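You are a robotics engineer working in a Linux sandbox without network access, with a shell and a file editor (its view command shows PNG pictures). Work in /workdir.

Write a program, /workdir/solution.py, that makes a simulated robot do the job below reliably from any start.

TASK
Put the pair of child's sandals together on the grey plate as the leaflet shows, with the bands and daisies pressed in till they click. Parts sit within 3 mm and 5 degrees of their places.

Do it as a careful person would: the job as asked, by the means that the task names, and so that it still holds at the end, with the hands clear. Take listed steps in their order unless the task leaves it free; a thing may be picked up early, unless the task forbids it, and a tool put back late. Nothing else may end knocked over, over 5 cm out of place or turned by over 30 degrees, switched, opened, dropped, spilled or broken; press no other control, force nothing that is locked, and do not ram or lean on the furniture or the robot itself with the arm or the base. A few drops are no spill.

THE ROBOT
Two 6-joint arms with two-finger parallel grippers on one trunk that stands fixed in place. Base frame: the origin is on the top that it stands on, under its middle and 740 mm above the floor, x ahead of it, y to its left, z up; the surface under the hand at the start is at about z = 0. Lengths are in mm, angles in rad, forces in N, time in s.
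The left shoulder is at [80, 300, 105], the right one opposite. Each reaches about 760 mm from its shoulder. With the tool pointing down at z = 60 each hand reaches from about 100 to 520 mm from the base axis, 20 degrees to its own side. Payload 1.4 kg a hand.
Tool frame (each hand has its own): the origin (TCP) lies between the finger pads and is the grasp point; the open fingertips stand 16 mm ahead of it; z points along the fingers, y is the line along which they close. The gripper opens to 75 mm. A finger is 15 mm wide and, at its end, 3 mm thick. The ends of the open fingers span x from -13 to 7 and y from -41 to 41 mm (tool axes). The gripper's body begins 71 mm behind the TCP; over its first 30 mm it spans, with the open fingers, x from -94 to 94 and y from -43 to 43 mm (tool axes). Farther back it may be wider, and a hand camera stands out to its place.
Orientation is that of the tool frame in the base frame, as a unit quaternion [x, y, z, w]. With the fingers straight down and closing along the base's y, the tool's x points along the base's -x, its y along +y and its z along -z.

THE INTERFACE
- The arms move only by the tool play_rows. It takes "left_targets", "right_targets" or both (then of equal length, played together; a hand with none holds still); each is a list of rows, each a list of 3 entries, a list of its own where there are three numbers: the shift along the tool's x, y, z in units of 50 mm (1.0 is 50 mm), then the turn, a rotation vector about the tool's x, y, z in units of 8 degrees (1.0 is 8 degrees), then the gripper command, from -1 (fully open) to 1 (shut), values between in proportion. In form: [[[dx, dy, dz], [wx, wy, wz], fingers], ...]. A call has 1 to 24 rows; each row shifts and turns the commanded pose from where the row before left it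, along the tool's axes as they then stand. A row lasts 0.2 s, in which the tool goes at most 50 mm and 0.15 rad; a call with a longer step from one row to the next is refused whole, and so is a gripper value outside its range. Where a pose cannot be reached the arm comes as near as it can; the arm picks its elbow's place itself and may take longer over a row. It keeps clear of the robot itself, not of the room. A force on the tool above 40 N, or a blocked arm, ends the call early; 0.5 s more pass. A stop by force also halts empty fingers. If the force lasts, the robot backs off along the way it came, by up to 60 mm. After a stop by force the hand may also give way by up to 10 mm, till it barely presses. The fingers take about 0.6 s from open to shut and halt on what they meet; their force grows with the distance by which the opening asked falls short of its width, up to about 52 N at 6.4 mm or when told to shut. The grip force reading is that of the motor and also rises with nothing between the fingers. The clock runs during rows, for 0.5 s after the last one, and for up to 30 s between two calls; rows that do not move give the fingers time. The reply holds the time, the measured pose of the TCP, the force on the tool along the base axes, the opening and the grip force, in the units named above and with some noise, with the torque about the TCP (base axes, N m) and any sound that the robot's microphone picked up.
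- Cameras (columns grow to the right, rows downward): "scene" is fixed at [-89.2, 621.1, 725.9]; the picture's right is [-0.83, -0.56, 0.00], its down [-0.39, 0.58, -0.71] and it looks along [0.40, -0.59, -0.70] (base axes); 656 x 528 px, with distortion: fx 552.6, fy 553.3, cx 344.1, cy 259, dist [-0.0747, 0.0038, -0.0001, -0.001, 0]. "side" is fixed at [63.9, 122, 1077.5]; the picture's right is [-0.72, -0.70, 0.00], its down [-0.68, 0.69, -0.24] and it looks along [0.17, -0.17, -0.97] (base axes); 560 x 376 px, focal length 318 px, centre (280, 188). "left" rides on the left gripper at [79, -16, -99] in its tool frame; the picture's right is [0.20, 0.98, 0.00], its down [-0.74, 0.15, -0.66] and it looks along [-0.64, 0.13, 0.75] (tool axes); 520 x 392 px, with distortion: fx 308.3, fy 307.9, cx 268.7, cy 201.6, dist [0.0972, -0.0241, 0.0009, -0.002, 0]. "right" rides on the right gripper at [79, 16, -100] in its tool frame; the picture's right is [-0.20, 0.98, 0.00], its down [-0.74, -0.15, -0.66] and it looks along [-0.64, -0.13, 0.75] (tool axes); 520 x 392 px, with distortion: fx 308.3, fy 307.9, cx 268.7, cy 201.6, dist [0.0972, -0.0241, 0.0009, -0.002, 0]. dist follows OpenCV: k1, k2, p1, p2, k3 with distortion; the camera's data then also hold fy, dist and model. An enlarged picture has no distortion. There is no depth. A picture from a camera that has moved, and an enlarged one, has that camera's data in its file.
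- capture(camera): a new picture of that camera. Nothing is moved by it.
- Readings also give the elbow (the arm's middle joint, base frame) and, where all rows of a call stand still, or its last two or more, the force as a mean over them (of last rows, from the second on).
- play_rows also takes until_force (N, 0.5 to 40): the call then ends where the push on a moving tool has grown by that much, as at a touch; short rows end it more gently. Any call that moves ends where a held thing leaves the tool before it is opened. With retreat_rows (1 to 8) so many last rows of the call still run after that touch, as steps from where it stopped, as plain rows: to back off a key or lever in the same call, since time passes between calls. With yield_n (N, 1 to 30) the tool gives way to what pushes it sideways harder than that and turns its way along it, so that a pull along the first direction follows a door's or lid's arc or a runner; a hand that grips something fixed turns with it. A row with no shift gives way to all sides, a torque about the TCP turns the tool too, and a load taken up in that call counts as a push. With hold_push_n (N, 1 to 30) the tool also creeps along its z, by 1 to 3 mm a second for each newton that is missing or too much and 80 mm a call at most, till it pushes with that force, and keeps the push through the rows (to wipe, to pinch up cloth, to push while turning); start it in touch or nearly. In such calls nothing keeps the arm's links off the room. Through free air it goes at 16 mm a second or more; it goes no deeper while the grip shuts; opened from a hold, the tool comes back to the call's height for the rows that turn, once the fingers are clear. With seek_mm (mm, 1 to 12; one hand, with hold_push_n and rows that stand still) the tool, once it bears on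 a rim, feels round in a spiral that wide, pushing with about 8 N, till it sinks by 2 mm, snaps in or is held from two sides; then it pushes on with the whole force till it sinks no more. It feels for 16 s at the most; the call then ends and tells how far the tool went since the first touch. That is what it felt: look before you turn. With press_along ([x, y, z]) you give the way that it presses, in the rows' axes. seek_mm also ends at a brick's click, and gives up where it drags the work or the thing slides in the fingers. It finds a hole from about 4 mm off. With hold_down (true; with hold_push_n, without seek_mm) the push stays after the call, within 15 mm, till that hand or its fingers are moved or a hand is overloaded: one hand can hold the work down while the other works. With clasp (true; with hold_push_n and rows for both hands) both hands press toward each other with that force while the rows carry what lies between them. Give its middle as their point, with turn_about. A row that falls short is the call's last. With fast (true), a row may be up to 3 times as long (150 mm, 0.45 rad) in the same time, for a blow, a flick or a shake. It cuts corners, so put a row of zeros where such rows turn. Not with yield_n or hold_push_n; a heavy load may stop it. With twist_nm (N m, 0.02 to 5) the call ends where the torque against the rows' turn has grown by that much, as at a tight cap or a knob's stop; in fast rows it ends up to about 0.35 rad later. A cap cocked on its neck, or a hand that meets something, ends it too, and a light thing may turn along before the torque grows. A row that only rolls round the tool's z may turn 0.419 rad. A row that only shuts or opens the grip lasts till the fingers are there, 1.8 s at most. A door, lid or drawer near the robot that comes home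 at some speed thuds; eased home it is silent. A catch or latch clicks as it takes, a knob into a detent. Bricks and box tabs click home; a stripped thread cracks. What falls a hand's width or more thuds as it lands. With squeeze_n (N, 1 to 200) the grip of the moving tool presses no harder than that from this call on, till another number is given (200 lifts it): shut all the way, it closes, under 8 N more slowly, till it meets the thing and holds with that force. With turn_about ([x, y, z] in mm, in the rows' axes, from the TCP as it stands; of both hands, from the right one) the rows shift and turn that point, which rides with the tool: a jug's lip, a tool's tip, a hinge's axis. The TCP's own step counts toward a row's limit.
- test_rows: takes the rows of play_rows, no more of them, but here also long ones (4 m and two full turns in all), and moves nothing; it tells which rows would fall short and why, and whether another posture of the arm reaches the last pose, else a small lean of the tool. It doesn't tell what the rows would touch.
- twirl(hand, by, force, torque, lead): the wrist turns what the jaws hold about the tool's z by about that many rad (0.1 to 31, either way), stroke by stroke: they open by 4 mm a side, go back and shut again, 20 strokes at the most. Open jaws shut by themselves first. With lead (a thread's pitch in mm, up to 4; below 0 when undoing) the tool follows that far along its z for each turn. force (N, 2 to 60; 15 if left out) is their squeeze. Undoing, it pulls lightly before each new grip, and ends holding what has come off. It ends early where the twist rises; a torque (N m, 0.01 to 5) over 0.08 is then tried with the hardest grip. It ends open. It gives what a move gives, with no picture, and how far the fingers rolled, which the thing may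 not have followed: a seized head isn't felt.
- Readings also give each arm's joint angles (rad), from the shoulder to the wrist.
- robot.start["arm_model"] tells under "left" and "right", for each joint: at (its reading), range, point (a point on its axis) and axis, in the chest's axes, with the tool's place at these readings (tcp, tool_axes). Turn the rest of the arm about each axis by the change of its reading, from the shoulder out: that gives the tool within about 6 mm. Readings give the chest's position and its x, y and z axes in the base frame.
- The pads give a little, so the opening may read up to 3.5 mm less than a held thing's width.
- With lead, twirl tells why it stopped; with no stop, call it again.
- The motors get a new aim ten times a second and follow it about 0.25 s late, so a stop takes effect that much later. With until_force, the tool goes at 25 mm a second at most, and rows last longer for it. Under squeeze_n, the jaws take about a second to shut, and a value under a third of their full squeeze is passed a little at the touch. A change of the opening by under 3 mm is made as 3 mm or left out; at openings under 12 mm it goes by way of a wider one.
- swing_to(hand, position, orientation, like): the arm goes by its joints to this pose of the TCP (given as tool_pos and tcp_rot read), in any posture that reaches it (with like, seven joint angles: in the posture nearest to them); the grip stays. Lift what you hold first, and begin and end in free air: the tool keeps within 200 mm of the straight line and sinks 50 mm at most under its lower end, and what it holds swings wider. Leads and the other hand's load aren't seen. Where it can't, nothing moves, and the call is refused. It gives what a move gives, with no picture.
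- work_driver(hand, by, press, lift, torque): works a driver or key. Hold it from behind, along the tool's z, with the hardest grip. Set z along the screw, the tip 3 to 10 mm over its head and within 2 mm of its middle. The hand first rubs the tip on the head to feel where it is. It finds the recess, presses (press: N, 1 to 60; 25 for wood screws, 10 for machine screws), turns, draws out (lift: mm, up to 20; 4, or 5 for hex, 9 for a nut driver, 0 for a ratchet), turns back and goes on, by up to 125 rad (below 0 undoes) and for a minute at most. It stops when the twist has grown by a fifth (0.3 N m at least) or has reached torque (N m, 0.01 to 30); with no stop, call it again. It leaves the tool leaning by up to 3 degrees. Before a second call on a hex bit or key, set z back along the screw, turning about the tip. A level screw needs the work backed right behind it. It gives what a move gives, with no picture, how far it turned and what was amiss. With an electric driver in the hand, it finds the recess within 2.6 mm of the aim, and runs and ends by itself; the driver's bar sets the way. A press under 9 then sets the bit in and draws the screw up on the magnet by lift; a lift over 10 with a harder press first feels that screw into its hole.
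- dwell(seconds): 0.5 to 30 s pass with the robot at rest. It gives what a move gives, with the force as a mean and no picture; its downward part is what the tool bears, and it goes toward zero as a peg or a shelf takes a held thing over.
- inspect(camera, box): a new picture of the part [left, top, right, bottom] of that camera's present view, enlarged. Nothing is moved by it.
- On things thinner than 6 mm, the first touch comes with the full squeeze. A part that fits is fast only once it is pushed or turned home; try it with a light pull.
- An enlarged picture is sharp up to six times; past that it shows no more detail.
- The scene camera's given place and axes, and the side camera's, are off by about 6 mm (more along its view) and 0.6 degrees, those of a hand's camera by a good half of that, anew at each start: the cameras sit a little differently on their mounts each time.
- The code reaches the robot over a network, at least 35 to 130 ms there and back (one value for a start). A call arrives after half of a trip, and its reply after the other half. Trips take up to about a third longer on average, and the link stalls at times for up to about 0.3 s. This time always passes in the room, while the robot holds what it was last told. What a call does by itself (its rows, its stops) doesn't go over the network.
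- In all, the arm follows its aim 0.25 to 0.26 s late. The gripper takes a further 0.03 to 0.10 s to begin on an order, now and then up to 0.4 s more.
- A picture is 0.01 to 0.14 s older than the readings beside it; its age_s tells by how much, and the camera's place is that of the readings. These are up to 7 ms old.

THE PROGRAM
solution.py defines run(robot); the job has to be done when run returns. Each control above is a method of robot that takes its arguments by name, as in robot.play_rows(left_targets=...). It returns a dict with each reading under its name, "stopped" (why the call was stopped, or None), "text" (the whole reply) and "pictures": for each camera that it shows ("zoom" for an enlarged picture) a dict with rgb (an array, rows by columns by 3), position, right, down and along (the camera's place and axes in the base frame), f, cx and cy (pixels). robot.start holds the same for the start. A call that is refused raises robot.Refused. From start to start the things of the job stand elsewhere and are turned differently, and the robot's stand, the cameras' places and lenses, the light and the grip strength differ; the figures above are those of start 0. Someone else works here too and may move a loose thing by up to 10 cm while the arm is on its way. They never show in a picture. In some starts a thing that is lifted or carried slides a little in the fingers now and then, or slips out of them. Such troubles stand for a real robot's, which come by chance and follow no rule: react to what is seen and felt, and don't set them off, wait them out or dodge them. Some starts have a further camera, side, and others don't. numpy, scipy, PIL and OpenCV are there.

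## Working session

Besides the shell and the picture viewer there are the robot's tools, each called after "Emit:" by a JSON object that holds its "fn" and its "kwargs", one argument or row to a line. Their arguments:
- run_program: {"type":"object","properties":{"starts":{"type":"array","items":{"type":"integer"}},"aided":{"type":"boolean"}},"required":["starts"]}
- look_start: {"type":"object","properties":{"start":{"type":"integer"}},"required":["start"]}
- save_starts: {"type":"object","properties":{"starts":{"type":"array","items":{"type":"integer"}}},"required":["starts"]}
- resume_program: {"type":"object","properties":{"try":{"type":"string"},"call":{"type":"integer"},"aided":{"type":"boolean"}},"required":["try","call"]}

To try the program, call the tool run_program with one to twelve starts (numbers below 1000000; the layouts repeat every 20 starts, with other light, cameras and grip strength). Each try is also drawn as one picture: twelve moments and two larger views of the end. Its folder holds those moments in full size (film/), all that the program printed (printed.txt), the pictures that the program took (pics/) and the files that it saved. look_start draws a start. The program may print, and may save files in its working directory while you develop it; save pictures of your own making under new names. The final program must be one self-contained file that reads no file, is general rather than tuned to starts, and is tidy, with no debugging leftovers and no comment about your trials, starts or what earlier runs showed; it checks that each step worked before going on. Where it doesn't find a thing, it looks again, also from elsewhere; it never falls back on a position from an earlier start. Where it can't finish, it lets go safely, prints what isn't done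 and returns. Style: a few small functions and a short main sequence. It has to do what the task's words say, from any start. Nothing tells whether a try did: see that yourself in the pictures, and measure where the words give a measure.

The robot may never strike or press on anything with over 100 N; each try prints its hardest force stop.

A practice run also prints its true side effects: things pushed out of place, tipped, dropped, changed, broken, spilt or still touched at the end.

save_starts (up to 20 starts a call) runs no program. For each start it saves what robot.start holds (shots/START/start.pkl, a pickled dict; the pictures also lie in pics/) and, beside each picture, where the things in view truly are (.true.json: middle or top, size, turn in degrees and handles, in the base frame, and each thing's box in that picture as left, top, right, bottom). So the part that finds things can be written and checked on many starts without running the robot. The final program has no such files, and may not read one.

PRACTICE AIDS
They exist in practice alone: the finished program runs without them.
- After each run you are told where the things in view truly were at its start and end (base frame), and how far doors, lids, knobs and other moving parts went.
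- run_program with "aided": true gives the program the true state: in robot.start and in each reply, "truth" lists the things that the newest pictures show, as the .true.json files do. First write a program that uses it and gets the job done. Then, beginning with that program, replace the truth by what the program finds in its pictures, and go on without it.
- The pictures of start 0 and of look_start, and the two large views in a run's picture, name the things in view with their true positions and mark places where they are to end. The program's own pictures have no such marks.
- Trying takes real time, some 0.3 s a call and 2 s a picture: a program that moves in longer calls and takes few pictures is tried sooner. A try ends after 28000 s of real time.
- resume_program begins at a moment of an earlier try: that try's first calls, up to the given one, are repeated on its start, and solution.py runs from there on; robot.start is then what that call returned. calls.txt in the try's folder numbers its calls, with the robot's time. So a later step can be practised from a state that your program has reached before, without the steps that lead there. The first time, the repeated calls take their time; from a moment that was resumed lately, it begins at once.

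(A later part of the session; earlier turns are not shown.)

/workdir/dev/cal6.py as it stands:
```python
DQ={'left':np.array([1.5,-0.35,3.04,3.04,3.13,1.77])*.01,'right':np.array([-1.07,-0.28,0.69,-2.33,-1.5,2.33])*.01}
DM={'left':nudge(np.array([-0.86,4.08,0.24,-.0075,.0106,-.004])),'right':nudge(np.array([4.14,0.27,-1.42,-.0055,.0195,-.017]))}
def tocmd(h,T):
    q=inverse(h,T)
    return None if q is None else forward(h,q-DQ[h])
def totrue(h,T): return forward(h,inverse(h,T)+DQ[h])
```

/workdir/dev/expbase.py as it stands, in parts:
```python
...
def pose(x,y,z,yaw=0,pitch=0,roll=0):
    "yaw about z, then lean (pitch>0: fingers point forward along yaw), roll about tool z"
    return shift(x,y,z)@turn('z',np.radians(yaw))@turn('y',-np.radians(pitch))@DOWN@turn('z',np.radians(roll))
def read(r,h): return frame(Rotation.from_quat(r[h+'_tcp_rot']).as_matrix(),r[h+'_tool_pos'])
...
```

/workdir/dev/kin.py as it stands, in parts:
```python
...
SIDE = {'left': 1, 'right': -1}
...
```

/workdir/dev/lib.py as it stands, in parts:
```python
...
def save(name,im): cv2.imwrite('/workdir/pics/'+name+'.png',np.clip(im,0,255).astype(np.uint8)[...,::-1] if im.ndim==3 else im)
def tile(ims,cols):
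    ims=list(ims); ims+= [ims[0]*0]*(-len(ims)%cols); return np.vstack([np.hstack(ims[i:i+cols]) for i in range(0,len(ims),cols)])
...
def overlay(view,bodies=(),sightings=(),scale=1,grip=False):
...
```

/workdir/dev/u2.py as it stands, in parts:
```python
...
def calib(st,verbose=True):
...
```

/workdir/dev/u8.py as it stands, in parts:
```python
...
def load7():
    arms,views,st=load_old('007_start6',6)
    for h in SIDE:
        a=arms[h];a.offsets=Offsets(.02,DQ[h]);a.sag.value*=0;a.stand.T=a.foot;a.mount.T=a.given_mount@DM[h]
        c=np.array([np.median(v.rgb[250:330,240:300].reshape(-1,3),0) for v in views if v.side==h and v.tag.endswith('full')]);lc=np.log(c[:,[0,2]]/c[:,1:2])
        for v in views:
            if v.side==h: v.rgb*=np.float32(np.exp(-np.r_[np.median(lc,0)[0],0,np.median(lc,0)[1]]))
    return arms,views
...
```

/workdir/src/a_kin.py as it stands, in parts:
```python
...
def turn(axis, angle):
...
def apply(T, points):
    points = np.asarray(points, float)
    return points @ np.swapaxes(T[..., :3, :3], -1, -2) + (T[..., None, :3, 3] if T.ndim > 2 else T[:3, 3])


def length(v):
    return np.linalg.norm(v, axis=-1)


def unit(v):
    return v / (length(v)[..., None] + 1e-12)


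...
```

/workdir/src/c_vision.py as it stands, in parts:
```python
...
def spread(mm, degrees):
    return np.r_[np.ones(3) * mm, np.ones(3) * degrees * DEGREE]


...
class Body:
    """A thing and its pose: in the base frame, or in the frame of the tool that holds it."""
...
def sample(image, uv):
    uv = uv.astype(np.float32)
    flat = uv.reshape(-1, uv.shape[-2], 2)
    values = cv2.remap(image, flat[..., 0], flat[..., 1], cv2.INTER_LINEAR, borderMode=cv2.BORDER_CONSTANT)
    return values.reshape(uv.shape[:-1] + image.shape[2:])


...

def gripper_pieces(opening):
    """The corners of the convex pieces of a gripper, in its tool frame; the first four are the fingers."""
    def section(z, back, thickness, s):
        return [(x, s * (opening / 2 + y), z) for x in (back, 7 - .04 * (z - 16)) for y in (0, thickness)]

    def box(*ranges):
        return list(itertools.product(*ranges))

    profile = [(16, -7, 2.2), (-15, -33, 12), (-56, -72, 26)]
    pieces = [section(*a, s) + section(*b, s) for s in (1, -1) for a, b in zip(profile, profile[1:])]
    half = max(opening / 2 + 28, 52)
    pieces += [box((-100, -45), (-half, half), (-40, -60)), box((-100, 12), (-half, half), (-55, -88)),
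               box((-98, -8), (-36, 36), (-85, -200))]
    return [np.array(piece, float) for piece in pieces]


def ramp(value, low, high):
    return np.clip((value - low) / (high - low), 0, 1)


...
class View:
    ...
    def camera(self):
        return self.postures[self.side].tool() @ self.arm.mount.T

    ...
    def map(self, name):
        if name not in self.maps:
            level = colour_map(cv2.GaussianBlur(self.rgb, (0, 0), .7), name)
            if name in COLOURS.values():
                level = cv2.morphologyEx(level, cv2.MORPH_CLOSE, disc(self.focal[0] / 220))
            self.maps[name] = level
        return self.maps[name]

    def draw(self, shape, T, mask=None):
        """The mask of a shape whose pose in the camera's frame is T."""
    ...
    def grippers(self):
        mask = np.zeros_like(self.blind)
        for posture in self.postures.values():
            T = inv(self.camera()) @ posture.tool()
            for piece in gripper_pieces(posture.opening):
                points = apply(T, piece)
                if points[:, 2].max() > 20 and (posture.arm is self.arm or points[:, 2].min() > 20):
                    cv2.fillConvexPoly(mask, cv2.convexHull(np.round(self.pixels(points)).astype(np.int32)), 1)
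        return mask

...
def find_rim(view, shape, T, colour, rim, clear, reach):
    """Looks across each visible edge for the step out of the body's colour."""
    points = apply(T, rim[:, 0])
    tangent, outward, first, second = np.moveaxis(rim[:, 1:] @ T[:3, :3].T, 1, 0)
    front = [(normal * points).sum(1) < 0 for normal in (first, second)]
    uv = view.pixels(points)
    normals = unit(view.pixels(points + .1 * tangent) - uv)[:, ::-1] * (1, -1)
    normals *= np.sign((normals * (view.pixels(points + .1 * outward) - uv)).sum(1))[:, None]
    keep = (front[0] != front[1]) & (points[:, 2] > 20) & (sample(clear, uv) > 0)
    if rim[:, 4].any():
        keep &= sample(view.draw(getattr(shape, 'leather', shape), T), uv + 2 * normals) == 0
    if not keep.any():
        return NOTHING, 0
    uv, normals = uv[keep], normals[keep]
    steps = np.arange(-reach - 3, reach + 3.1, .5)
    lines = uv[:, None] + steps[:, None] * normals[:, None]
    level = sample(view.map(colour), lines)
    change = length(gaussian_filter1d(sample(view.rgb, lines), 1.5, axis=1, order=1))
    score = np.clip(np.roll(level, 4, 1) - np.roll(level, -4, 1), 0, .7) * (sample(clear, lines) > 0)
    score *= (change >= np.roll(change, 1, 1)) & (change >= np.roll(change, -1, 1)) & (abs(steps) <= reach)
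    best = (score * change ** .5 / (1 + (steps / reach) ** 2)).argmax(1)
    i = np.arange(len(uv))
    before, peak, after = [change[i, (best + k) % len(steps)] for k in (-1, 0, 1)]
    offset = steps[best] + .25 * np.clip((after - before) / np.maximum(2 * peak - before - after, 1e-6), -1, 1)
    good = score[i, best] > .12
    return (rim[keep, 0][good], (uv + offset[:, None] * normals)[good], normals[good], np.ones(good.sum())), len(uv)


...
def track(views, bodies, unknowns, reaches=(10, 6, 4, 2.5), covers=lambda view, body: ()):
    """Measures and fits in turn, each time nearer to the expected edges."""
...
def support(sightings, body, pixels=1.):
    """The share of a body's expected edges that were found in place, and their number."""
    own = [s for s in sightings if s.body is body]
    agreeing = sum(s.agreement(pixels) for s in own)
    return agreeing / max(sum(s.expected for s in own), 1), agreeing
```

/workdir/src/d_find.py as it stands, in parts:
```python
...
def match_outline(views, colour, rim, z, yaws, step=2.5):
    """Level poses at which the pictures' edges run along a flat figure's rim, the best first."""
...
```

View /workdir/pics/m.png

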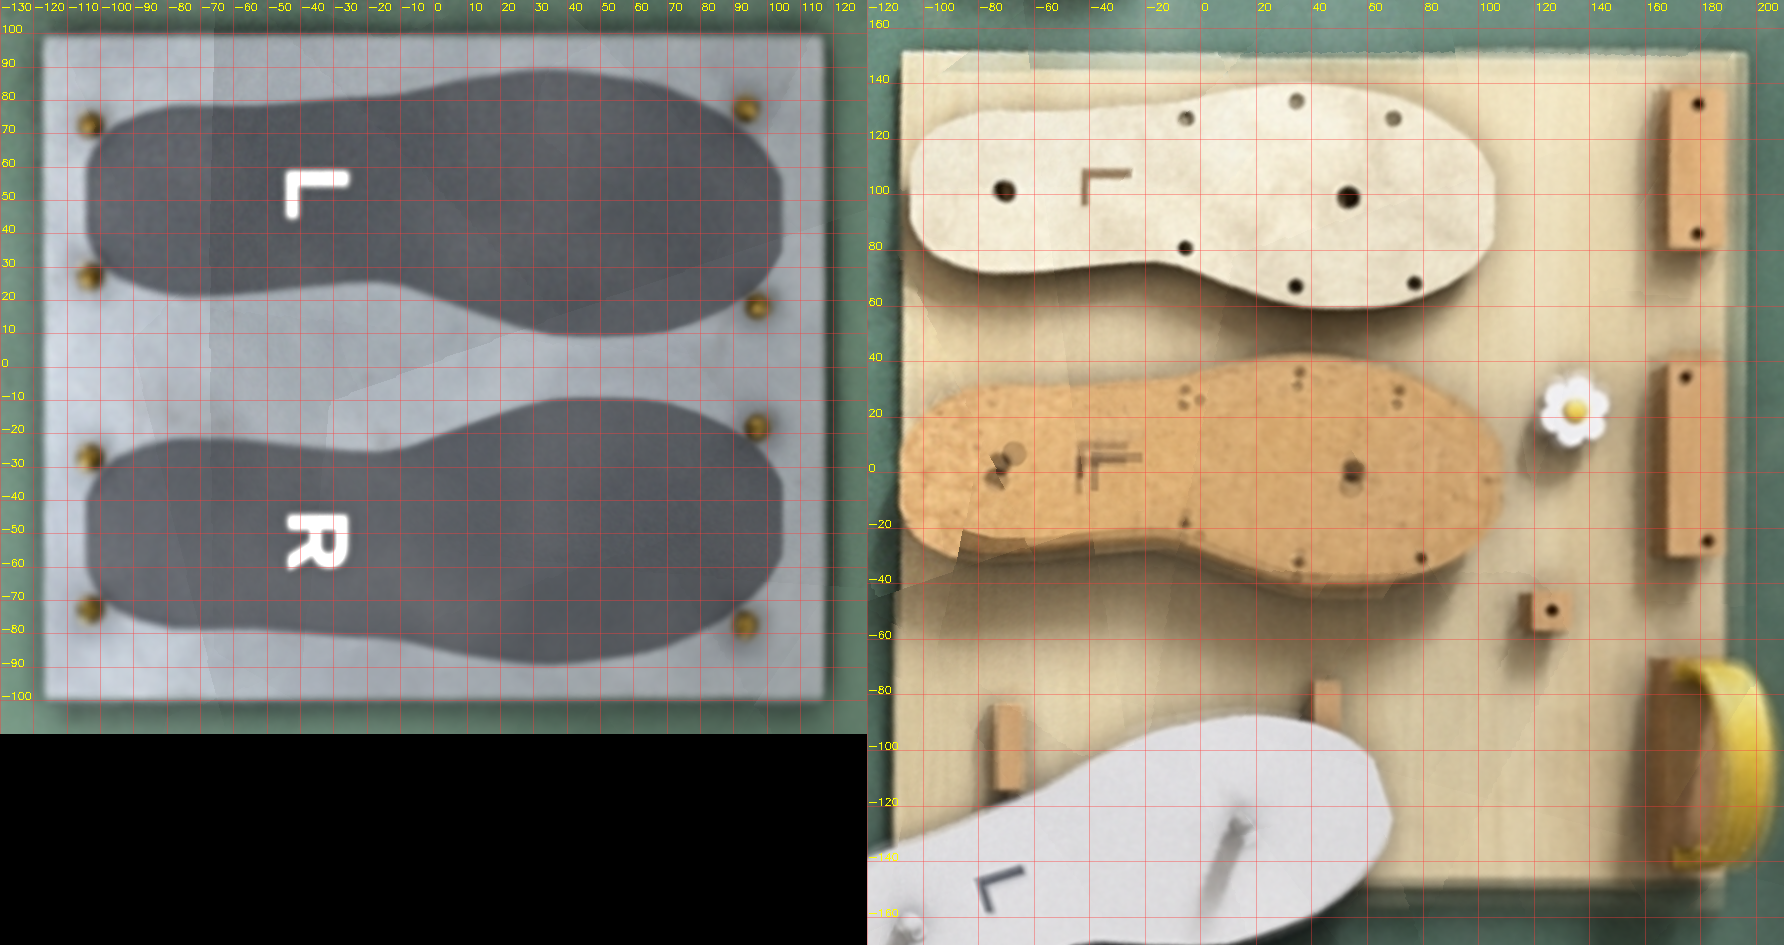

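```bash
cd /workdir; cat > src/b_shapes.py <<'E'

# ---------------------------------------------------------------- the shapes of the things (left sandal; x to the toe)

OUTLINE = np.array([
    (104.9, 6.8), (100.4, 15.3), (96, 19.9), (87.8, 26.2), (78.6, 31.4), (70.7, 34.9), (61.4, 37.3), (50.4, 39),
    (35.6, 40.4), (27, 39.9), (14.1, 38.2), (4.1, 36.4), (-7.7, 33.3), (-15.8, 32.3), (-25.7, 32), (-43.7, 30.2),
    (-51.7, 29.5), (-65.6, 29.5), (-76.6, 29.9), (-82.5, 28.8), (-93.5, 25.2), (-98.8, 21.1), (-101.8, 17.8),
    (-104.8, 10.9), (-104.9, -7.9), (-102, -15.6), (-96.2, -21.6), (-89, -25.2), (-77.7, -27.9), (-67.6, -27.8),
    (-58.6, -27.4), (-27.7, -24.1), (-16.7, -23.7), (-8.8, -24.9), (9, -31.5), (23, -36.4), (33.9, -39.4),
    (42.1, -40.1), (54.2, -40.1), (62.2, -39.8), (70.3, -38.5), (77.4, -36.4), (88.4, -31.4), (95.2, -26.9),
    (101.2, -20.9), (104.9, -13.6)])
HOLES = np.array([(-71.1, 1.35), (52.55, -.8), (-6.1, 27.4), (-6.2, -19.1), (33.8, 33.9), (33.55, -32.8),
                  (68.6, 27.6), (76.3, -31.7)])
PINS = np.array([(-103, 23.6), (-103, -21.8), (93.5, 28.2), (97, -30.8)])
THICKNESS = {'tread': 7., 'cork': 14., 'footbed': 5.}
PLATE_TOP, SOLE_OFFSET, RAIL_TOP = 8., 49.1, 16.
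ARCHES = {'instep': (2, 28.58, 19.4, 26.4), 'middle': (4, 34.04, 8.8, 22.), 'toe': (6, 29.85, 5.6, 16.1)}
COLOURS = {'instep': 'teal', 'middle': 'yellow', 'toe': 'pink', 'daisy': 'pale'}
BAND_WIDTH, BAND_WALL, PEG_LENGTH, SOCKET_TOP = 16., 3.15, 12., 29.5
PETAL, DAISY_THICKNESS, DAISY_PEG = (7.2, 5.2), 6., 6.
FINGER = np.array([(16, 6.3, -5, 1.2, 1.2), (15, 7, -6, 1.75, 1.75), (-4.5, 7.6, -25, 4.95, 7.7),
                   (-30, 8.6, -53, 11.5, 17), (-46, 9.3, -98, 16, 24)])


def circle(radius, n=16):
    angles = np.arange(n) * 2 * np.pi / n
    return radius * np.c_[np.cos(angles), np.sin(angles)]


def rectangle(x0, x1, y0, y1):
    return np.array([(x1, y1), (x0, y1), (x0, y0), (x1, y0)], float)


def at_height(outline, z):
    return np.c_[outline, np.full(len(outline), z)]


def prism(outline, bottom, top):
    return np.array([at_height(outline, bottom), at_height(outline, top)])


def spindle(centre, profile):
    return np.array([at_height(circle(radius, 12) + centre, z) for radius, z in profile])


def along(start, end, spacing):
    n = int(np.ceil(length(end - start) / spacing))
    return start + (np.arange(n)[:, None] + .5) / n * (end - start)


def fill(polygon, spacing):
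    """Points that cover a flat polygon and its border."""
    border = np.vstack([polygon] + [along(a, b, spacing) for a, b in zip(polygon, np.roll(polygon, -1, 0))])
    first = unit(polygon[1] - polygon[0])
    axes = np.array([first, unit(np.cross(first, np.cross(polygon, np.roll(polygon, -1, 0)).sum(0)))])
    flat = ((polygon - polygon[0]) @ axes.T).astype(np.float32)
    grid = itertools.product(*[np.arange(a + spacing / 2, b, spacing) for a, b in zip(flat.min(0), flat.max(0))])
    inner = [p for p in grid if cv2.pointPolygonTest(flat, p, False) > 0]
    return np.vstack([border, polygon[0] + np.reshape(inner, (-1, 2)) @ axes])


def thin_out(points, spacing):
    return points[np.unique(np.round(points / spacing), axis=0, return_index=True)[1]]


def painted_rim(outline, z, spacing):
    """Edge points (place, direction, outward, normals of two faces) of a figure on a level face."""
    points, up = at_height(outline, z), np.array([0, 0, 1.])
    sense = np.sign(cv2.contourArea(outline.astype(np.float32), oriented=True))
    return np.array([(p, unit(b - a), sense * np.cross(unit(b - a), up), up, up * 0)
                     for a, b in zip(points, np.roll(points, -1, 0)) for p in along(a, b, spacing)])


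class Shape:
    """A solid made of stacks of rings, with the coloured rims and the holes that a camera can find on it."""

    def __init__(self, pieces, spacing, rims=(), holes=()):
        self.faces, self.spacing, self.rims, self.holes = [], spacing, list(rims), np.reshape(holes, (-1, 4))
        for rings in pieces:
            faces = [rings[0][::-1], rings[-1]]
            faces += [np.array([a[i - 1], a[i], b[i], b[i - 1]]) for a, b in zip(rings, rings[1:]) for i in range(len(a))]
            volume = sum(face[0] @ np.cross(face, np.roll(face, -1, 0)).sum(0) for face in faces)
            self.faces += [face if volume > 0 else face[::-1] for face in faces]
        self.normals = unit(np.array([np.cross(face, np.roll(face, -1, 0)).sum(0) for face in self.faces]))
        self.corners = np.vstack(self.faces)
        self.ends = np.cumsum([len(face) for face in self.faces])
        self.cloud = thin_out(np.vstack([fill(face, spacing) for face in self.faces]), spacing * .7)
        self.centre = self.cloud.mean(0)
        self.radius = length(self.corners - self.centre).max()

    def edges(self):
        seen, points = {}, []
        for face, normal in zip(self.faces, self.normals):
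            for a, b in zip(face, np.roll(face, -1, 0)):
                other = seen.get((tuple(b), tuple(a)))
                seen[tuple(a), tuple(b)] = normal
                if other is not None and other @ normal < .9999:
                    points += [(p, unit(b - a), unit(normal + other), normal, other) for p in along(a, b, self.spacing)]
        return np.array(points)


def sole_shape(kind, side):
    outline, holes, top = OUTLINE * (1, SIDE[side]), HOLES * (1, SIDE[side]), THICKNESS[kind]
    slab = prism(outline, 0, top)
    if kind == 'tread':
        posts = [spindle(hole, [(4, top), (4, 22), (2, 25)]) for hole in holes[:2]]
        return Shape([slab] + posts, 4, [('white', painted_rim(outline, top, 4))])
    radii = [4.15] * 2 + [2. if kind == 'cork' else 2.7] * 6
    rims = [('bright', painted_rim(outline, top, 4))] if kind == 'footbed' else []
    return Shape([slab], 4, rims, np.c_[at_height(holes, top), radii])


def peg_places(kind, side):
    """The two pegs of a band in the frame of the sole."""
    first = ARCHES[kind][0]
    return HOLES[first:first + 2] * (1, SIDE[side])


def arch(kind, side, n=25):
    """The middle line of a band's arch and the outward normals along it."""
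    _, across, middle, rise = ARCHES[kind]
    span = np.diff(peg_places(kind, side), axis=0)[0]
    angles = np.linspace(-1, 1, n) * np.arccos((2 - middle) / rise)
    y, z = across * np.sin(angles), middle + rise * np.cos(angles)
    normals = unit(np.c_[0 * y, np.sin(angles) / across, np.cos(angles) / rise])
    return np.c_[y * span[0] / span[1], y, z], normals


def band_shape(kind, side):
    line, normals = arch(kind, side)
    section = rectangle(-1, 1, -1, 1) * (BAND_WIDTH / 2, BAND_WALL / 2)
    pegs = peg_places(kind, side) - peg_places(kind, side).mean(0)
    pieces = [np.array([[p + (u, 0, 0) + v * normal for u, v in section] for p, normal in zip(line, normals)])]
    pieces += [prism(rectangle(-8, 8, -3.7, 3.7) + peg, 0, 2.5) for peg in pegs]
    if kind == 'toe':
        pieces.append(prism(rectangle(-5.9, 5.9, -5.9, 5.9), line[:, 2].max(), SOCKET_TOP))
    leather = Shape(pieces, 2)
    pieces += [spindle(peg, [(.6, -PEG_LENGTH), (2, 3.5 - PEG_LENGTH), (2, 0)]) for peg in pegs]
    shape = Shape(pieces, 2, [(COLOURS[kind], leather.edges())], [(0, 0, SOCKET_TOP, 2)] if kind == 'toe' else ())
    shape.coloured = leather
    return shape


def daisy_shape():
    angles = np.linspace(-1.28, 1.28, 8)[:-1]
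    petal = np.c_[PETAL[0] + PETAL[1] * np.cos(angles), PETAL[1] * np.sin(angles)]
    outline = np.vstack([petal @ turn('z', (k + .5) * np.pi / 3)[:2, :2].T for k in range(6)])
    flower = prism(outline, 0, DAISY_THICKNESS)
    eye = spindle((0, 0), [(4.5, DAISY_THICKNESS), (4, DAISY_THICKNESS + 1.5)])
    petals, rim = Shape([flower], 2), Shape([eye], 1.5).edges()
    rims = [('white', painted_rim(outline, DAISY_THICKNESS, 2)), ('pale', petals.edges()), ('eye', rim)]
    shape = Shape([flower, eye, spindle((0, 0), [(.8, -DAISY_PEG), (2, -3.5), (2, 0)])], 2, rims)
    shape.coloured = petals
    return shape


def plate_shape():
    slab = prism(rectangle(-117.2, 117.2, -99.1, 99.1), -PLATE_TOP, 0)
    prints = np.vstack([painted_rim((OUTLINE + (0, SOLE_OFFSET)) * (1, s), 0, 4) for s in (1, -1)])
    pins = [spindle((pin + (0, SOLE_OFFSET)) * (1, s), [(3.7, 0), (3.5, 4), (1, 8)]) for pin in PINS for s in (1, -1)]
    shape = Shape([slab] + pins, 4, [('dark', prints), ('grey', Shape([slab], 6).edges())])
    return shape


def board_shape(side):
    """A parts board with its rails and holders, in the frame of the cork platform that lies on it."""
    blocks = [(-108, 192, -154, 156, 8), (120, 133, -56, -43, 21)]
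    blocks += [(169, 188, y0, y1, 22) for y0, y1 in ((80, 138), (-30, 41), (-144, -66))]
    blocks += [(x, x + 9, y - half, y + half, RAIL_TOP) for y in (-100, 0, 100) for x, half in ((-74, 16), (41, 25))]
    return Shape([prism(rectangle(*block[:4]) * (1, SIDE[side]), -RAIL_TOP, block[4] - RAIL_TOP) for block in blocks], 4)


def leaflet_shape():
    sheet = apply(turn('y', -60 * DEGREE), prism(rectangle(0, 297, -210, 210), -2, 0))
    shape = Shape([sheet], 4)
    shape.rims = [('pale', shape.edges()[::3])]
    return shape


def finger_rings(sign, opening=0.):
    """A finger as sections across the tool's z."""
    return np.array([at_height(np.array([(front, thin), (back, thick), (back, 0), (front, 0)]) * (1, sign), z)
                     for z, front, back, thin, thick in FINGER]) + (0, sign * opening * .507, 0)


def finger_shape(sign):
    shape = Shape([finger_rings(sign)[:3]], 1.5)
    edges = shape.edges()
    shape.rims = [('dark', edges[(edges[:, 0, 0] > 5) & (edges[:, 0, 2] > -4) & (edges[:, 0, 1] * sign > .3)])]
    return shape


def gripper_pieces(side, opening):
    """The corners of the convex pieces of a gripper: the fingers, their slides, the motor and the camera."""
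    def box(*ranges):
        return np.array(list(itertools.product(*ranges)), float)

    half, y = max(opening / 2 + 30, 46), -16 * SIDE[side]
    fingers = [np.vstack(finger_rings(sign, opening)[part]) for sign in (1, -1) for part in ([0, 1, 2], [2, 3], [3, 4])]
    return fingers + [box((-100, 11), (-half, half), (-46, -64)), box((-100, 12), (-46, 46), (-64, -92)),
                      box((-100, -8), (-37, 37), (-92, -185)), box((-10, 90), (y - 14, y + 14), (-112, -145)),
                      box((68, 108), (y - 18, y + 18), (-90, -130))]


def make_shapes():
    shapes = {'plate': plate_shape(), 'leaflet': leaflet_shape(), 1: finger_shape(1), -1: finger_shape(-1)}
    for side in SIDE:
        shapes.update({(kind, side): sole_shape(kind, side) for kind in THICKNESS})
        shapes.update({(kind, side): band_shape(kind, side) for kind in ARCHES})
        shapes.update({('daisy', side): daisy_shape(), ('board', side): board_shape(side)})
    return shapes
E
python - <<'E'
p='/workdir/src/c_vision.py';s=open(p).read()
a=s.index("def gripper_pieces");b=s.index("def ramp(")
s=s[:a]+s[b:]
s=s.replace("gripper_pieces(posture.opening)","gripper_pieces(posture.arm.side, posture.opening)")
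s=s.replace("if points[:, 2].max() > 20 and (posture.arm is self.arm or points[:, 2].min() > 20):","if points[:, 2].min() > 20 or (posture.arm is self.arm and points[:, 2].max() > 60):")
s=s.replace("""            'pink':""","""            'eye': lambda: ramp(g - b - 1.5 * abs(r - g - .12), .1, .7),
            'pink':""")
s=s.replace("if name in COLOURS.values():","if name in ('teal', 'yellow', 'pink'):")
s=s.replace("""    if rim[:, 4].any():
        keep &= sample(view.draw(getattr(shape, 'leather', shape), T), uv + 2 * normals) == 0
""","""    if colour == 'eye':
        keep &= T[:3, 2] @ unit(T[:3, 3]) < -.3
    elif rim[:, 4].any():
        keep &= sample(view.draw(getattr(shape, 'coloured', shape), T), uv + 2 * normals) == 0
""")
open(p,'w').write(s)
E
cd dev; sed -i "s/^shapes=.*/shapes=make_shapes()/" u2.py; cat > u12.py <<'E'
from u2 import *
keep={}
ims=[]
for st in (0,3,8,11,13,15,18,19):
    arms,views,bodies,S,truth=calib(st,False);views=[v for v in views if v.tag=='survey']
    for v in views: v.maps={}
    pickle.dump((arms,views,bodies,truth),open(f'/tmp/cal{st}.pkl','wb'))
    f=match_outline(views,'pale',np.array([(p,(0,1,0),(-1,0,0),(0,0,1),(0,0,0)) for p in along(np.array([0,-210.,0]),np.array([0,210.,0]),5)]),0,np.arange(-9,10,1.5)*DEGREE)
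    f=[x for x in f if x[1][0,3]>430]
    b=Body('leaflet',None,shapes['leaflet'],f[0][1],spread((50,50,3),(.1,8,20)));S=track(views,[b],[b.pose],(20,12,8,6,4))
    print(st,round(f[0][0],2),six(f[0][1])[[0,1,5]],six(b.pose.T)*[1,1,1,57,57,57],np.round(support(S,b,2),2),[x for x in bodies if x.kind=='plate'][0].pose.T[:2,3])
    if st in (0,19): ims+=[overlay(views[i],[b],S,grip=True) for i in (3,4,5,16)]
save('m',tile(ims,4))
E
time python u12.py
```

```text
0 0.82 [547.5 -15.    0. ] [543.48 -15.84   6.15   0.     5.58  -0.43] [  0.82 344.  ] [306.98 -34.69]
3 0.85 [545.  70.   0.] [540.7   69.85   5.92  -0.01   4.43   0.19] [  0.79 350.  ] [304.17  79.46]
8 0.79 [497.5 -22.5   0. ] [493.22 -23.16   5.59  -0.09   5.57   0.23] [  0.81 443.  ] [265.08 -19.52]
11 0.84 [477.5  25.    0. ] [475.54  25.36   5.71   0.     4.75   0.17] [  0.89 404.  ] [268.24  24.61]
13 0.8 [482.5   47.5   -0.03] [481.99  43.86   4.66   0.01  -0.77  -1.23] [  0.8 356. ] [262.24  27.42]
15 0.84 [550.   137.5   -0.03] [548.72 137.88   4.03  -0.03  -0.08  -1.35] [  0.77 359.  ] [314.79 122.55]
18 0.81 [497.5  -75.     0.03] [495.22 -75.94   4.7   -0.02  -0.12   1.32] [  0.8 397. ] [282.67 -75.31]
19 0.82 [502.5 137.5   0. ] [500.24 136.96   4.58  -0.04  -0.06  -0.57] [  0.76 408.  ] [276.36 133.73]
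real	0m59.529s
user	0m58.489s
sys	0m2.976s
```

View /workdir/pics/m.png

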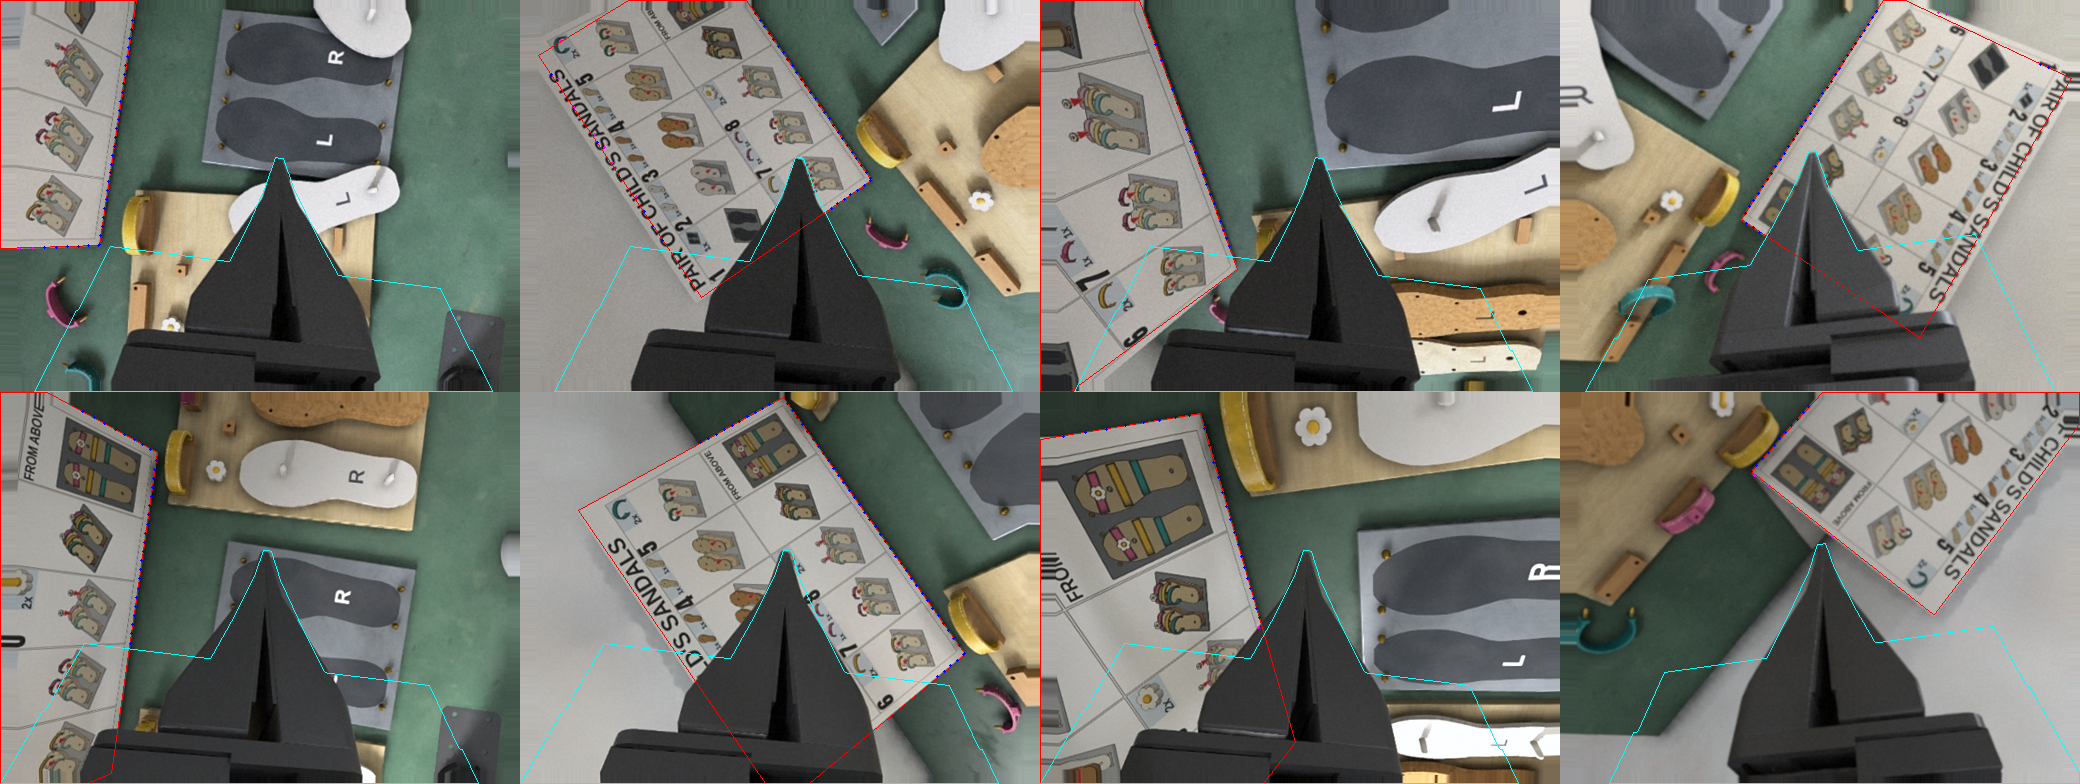

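```bash
cd /workdir/dev; python - <<'E'
from u8 import *
arms,views=load7();R=[]
for f,z in zip(views[0:76:2],views[1:76:2]):
    k=z.focal[0]/f.focal[0];zz=cv2.GaussianBlur(z.rgb.mean(-1),(0,0),k*.6)
    uv=np.stack(np.meshgrid(np.arange(520.),np.arange(392.)),-1);w=cv2.remap(f.rgb.mean(-1),*[a.astype(np.float32) for a in np.moveaxis((uv-z.centre)/z.focal*f.focal+f.centre,-1,0)],cv2.INTER_CUBIC)
    M=np.eye(2,3,dtype=np.float32);cv2.findTransformECC(zz[20:-20,20:-20],w[20:-20,20:-20],M,cv2.MOTION_TRANSLATION);R.append([k,*(M[:,2]/k)])
R=np.array(R);print(R[R[:,0]<3].mean(0),R[R[:,0]>3].mean(0),R.std(0))
L=pickle.load(open('/workdir/runs/007_start6/log.pkl','rb'));print({k:v for k,v in L[1]['pic'].items() if k!='rgb'},L[1]['box']);print(L[1]['r'])
E
```

```text
[ 2.31  0.06 -0.06] [ 4.24  0.08 -0.05] [0.95 0.21 0.25]
{'position': array([501.9, 236.8, 132. ]), 'right': array([-0.67,  0.51, -0.53]), 'down': array([-0.13,  0.63,  0.77]), 'along': array([ 0.73,  0.58, -0.36]), 'f': 681.5, 'cx': 102.8, 'cy': 433.4, 'age_s': 0.036} [np.float64(222.83249833547166), np.float64(0.0), np.float64(463.91165036918164), np.float64(181.77368063341734)]
{'stopped': None, 'text': "clock: 2.7\nleft_tool_pos: [595.2, 308.9, 83.1]\nleft_tcp_rot: [-0.382, 0.86, -0.125, 0.313]\nleft_ft_force: [-0.9, -1.7, 2.3]\nleft_mean force: [-0.08, -0.22, 1.85]\nleft_ft_torque: [0.02, 0.05, 0.0]\nleft_grip_width: 0.0\nleft_grip_force: 43.0\nleft_joint angles: [-0.082, 0.552, 0.0, 1.426, 0.478, 1.543, 0.764]\nleft_elbow: [217.9, 313.0, 330.0]\nright_tool_pos: [399.0, -296.3, 130.5]\nright_tcp_rot: [0.003, 1.0, 0.004, 0.003]\nright_ft_force: [-0.9, -0.1, -0.2]\nright_mean force: [-0.05, 0.0, -0.23]\nright_ft_torque: [-0.01, 0.01, 0.02]\nright_grip_width: 75.0\nright_grip_force: 0.0\nright_joint angles: [0.005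, 0.433, 0.0, 1.272, 1.429, 1.562, 0.012]\nright_elbow: [191.1, -299.1, 344.9]\nleft joints allow a turn about the tool's z of: [2.967, -1.222]\nchest position: [0.2, -0.1, 105.0]\nchest axes: [[1.0, 0.0, 0.0], [0.0, 1.0, 0.0], [0.0, 0.0, 1.0]]", 'clock': 2.7, 'left_tool_pos': [595.2, 308.9, 83.1], 'left_tcp_rot': [-0.382, 0.86, -0.125, 0.313], 'left_ft_force': [-0.9, -1.7, 2.3], 'left_mean force': [-0.08, -0.22, 1.85], 'left_ft_torque': [0.02, 0.05, 0.0], 'left_grip_width': 0.0, 'left_grip_force': 43.0, 'left_joint angles': [-0.082, 0.552, 0.0, 1.426, 0.478, 1.543, 0.764], 'left_elbow': [217.9, 313.0, 330.0], 'right_tool_pos': [399.0, -296.3, 130.5], 'right_tcp_rot': [0.003, 1.0, 0.004, 0.003], 'right_ft_force': [-0.9, -0.1, -0.2], 'right_mean force': [-0.05, 0.0, -0.23], 'right_ft_torque': [-0.01, 0.01, 0.02], 'right_grip_width': 75.0, 'right_grip_force': 0.0, 'right_joint angles': [0.005, 0.433, 0.0, 1.272, 1.429, 1.562, 0.012], 'right_elbow': [191.1, -299.1, 344.9], "left joints allow a turn about the tool's z of": [2.967, -1.222], 'chest position': [0.2, -0.1, 105.0], 'chest axes': [[1.0, 0.0, 0.0], [0.0, 1.0, 0.0], [0.0, 0.0, 1.0]]}
```

```bash
cd /workdir; ls; wc -l src/*.py; cat src/a_kin.py
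```

```text
dev
mont.py
pics
runs
shots
show_starts.py
solution.py
src
start0
  122 src/a_kin.py
  211 src/b_shapes.py
  352 src/c_vision.py
  158 src/d_find.py
  843 total
"""Puts the pair of child's sandals together on the plate, in the order of the leaflet."""
import itertools

import cv2
import numpy as np
from scipy.ndimage import gaussian_filter1d
from scipy.spatial import ConvexHull, cKDTree
from scipy.spatial.transform import Rotation

# ---------------------------------------------------------------- poses (4 x 4 matrices, mm and rad)

SIDE = {'left': 1, 'right': -1}
DEGREE = np.pi / 180


def frame(rotation=np.eye(3), position=(0, 0, 0)):
    rotation, position = np.asarray(rotation), np.asarray(position)
    T = np.zeros(np.broadcast_shapes(rotation.shape[:-2], position.shape[:-1]) + (4, 4))
    T[..., :3, :3], T[..., :3, 3], T[..., 3, 3] = rotation, position, 1
    return T


def shift(x=0., y=0., z=0.):
    return frame(position=np.stack(np.broadcast_arrays(x, y, z), -1))


def turn(axis, angle):
    i, j = {'x': (1, 2), 'y': (2, 0), 'z': (0, 1)}[axis]
    T = np.zeros(np.shape(angle) + (4, 4)) + np.eye(4)
    T[..., i, i] = T[..., j, j] = np.cos(angle)
    T[..., j, i] = np.sin(angle)
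    T[..., i, j] = -T[..., j, i]
    return T


def inv(T):
    R = np.swapaxes(T[..., :3, :3], -1, -2)
    return frame(R, -(R @ T[..., :3, 3:])[..., 0])


def nudge(v):
    return frame(Rotation.from_rotvec(np.array(v[3:], float)).as_matrix(), v[:3])


def six(T):
    """The shift and the rotation vector of a pose."""
    return np.r_[T[:3, 3], Rotation.from_matrix(T[:3, :3]).as_rotvec()]


def apply(T, points):
    points = np.asarray(points, float)
    return points @ np.swapaxes(T[..., :3, :3], -1, -2) + (T[..., None, :3, 3] if T.ndim > 2 else T[:3, 3])


def length(v):
    return np.linalg.norm(v, axis=-1)


def unit(v):
    return v / (length(v)[..., None] + 1e-12)


def twists(T):
    """How shifts and turns along a frame's own axes move things in the base frame."""
    R = T[:3, :3]
    return np.block([[R, np.cross(T[:3, 3], R.T).T], [np.zeros((3, 3)), R]])


# ---------------------------------------------------------------- the arms' kinematics

LIMITS = np.array([[-2.583, 3.019], [-1.535, 2.059], [0.40, 3.054], [-1.535, 1.535], [0.035, 3.106], [-2.059, 2.059]])
UPPER_ARM, FOREARM, WRIST = 264.05, (245., 60.), 74.
FLANGE = shift(166.3, 0, -44) @ turn('y', np.pi / 2)
MASSES = ((1, (0, 0, 132), 1.), (2, (122, 0, 50), .8), (3, (50, 0, 0), .4), (4, (0, 0, 0), .35), (5, (70, 0, -10), .6))


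def links(side, q):
    """The frames of the six joints and of the tool."""
    s, q = SIDE[side], np.moveaxis(q, -1, 0)
    steps = [shift(60, 300 * s, 105) @ turn('z', -s * q[0]), shift(20) @ turn('y', q[1]),
             shift(z=UPPER_ARM) @ turn('y', q[2] - np.pi / 2), shift(FOREARM[0], 0, FOREARM[1]) @ turn('y', q[3]),
             shift(WRIST) @ turn('z', s * (q[4] - np.pi / 2)), turn('x', -s * q[5]), FLANGE]
    return list(itertools.accumulate(steps, np.matmul))


def inverse(side, T):
    """The joint angles for tool poses; not a number where a pose is too far away."""
    s, F = SIDE[side], T @ inv(FLANGE)
    x, y, z = np.moveaxis(F[..., :3, 3] - (60, 300 * s, 105), -1, 0)
    azimuth = np.arctan2(y, x)
    R = turn('z', -azimuth) @ F
    pitch, yaw = np.arctan2(-R[..., 2, 0], R[..., 0, 0]), np.arcsin(np.clip(R[..., 1, 0], -1, 1))
    pitch = np.where(pitch < -np.pi / 2, pitch + 2 * np.pi, pitch)
    roll = np.arctan2(-R[..., 1, 2], R[..., 1, 1])
    out, up, fore = np.hypot(x, y) - 20 - WRIST * np.cos(pitch), z + WRIST * np.sin(pitch), np.hypot(*FOREARM)
    c = (out ** 2 + up ** 2 - UPPER_ARM ** 2 - fore ** 2) / (2 * UPPER_ARM * fore)
    bend = np.arccos(np.where(abs(c) <= 1, c, np.nan))
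    shoulder = np.arctan2(out, up) - np.arctan2(fore * np.sin(bend), UPPER_ARM + fore * c)
    elbow = bend + np.arctan2(FOREARM[1], FOREARM[0])
    return np.stack([-s * azimuth, shoulder, elbow, pitch - shoulder - elbow + np.pi / 2,
                     s * yaw + np.pi / 2, -s * roll], -1)


def slack(q):
    """How far the nearest joint is from its end."""
    return np.nan_to_num(np.minimum(q - LIMITS[:, 0], LIMITS[:, 1] - q).min(-1), nan=-1.)


def joint_twists(side, q):
    s = SIDE[side]
    axes = zip(links(side, q), (2, 1, 1, 1, 2, 0), (-s, 1, 1, 1, s, -s))
    return np.array([sign * np.r_[np.cross(T[:3, 3], T[:3, i]), T[:3, i]] for T, i, sign in axes]).T


def weight_torques(side, q):
    frames, J = links(side, q), joint_twists(side, q)
    torques = np.zeros(6)
    for k, centre, mass in MASSES:
        rise = J[2] + np.cross(J[3:].T, apply(frames[k], centre))[:, 2]
        torques[:k + 1] -= 0.00981 * mass * rise[:k + 1]
    return torques
```

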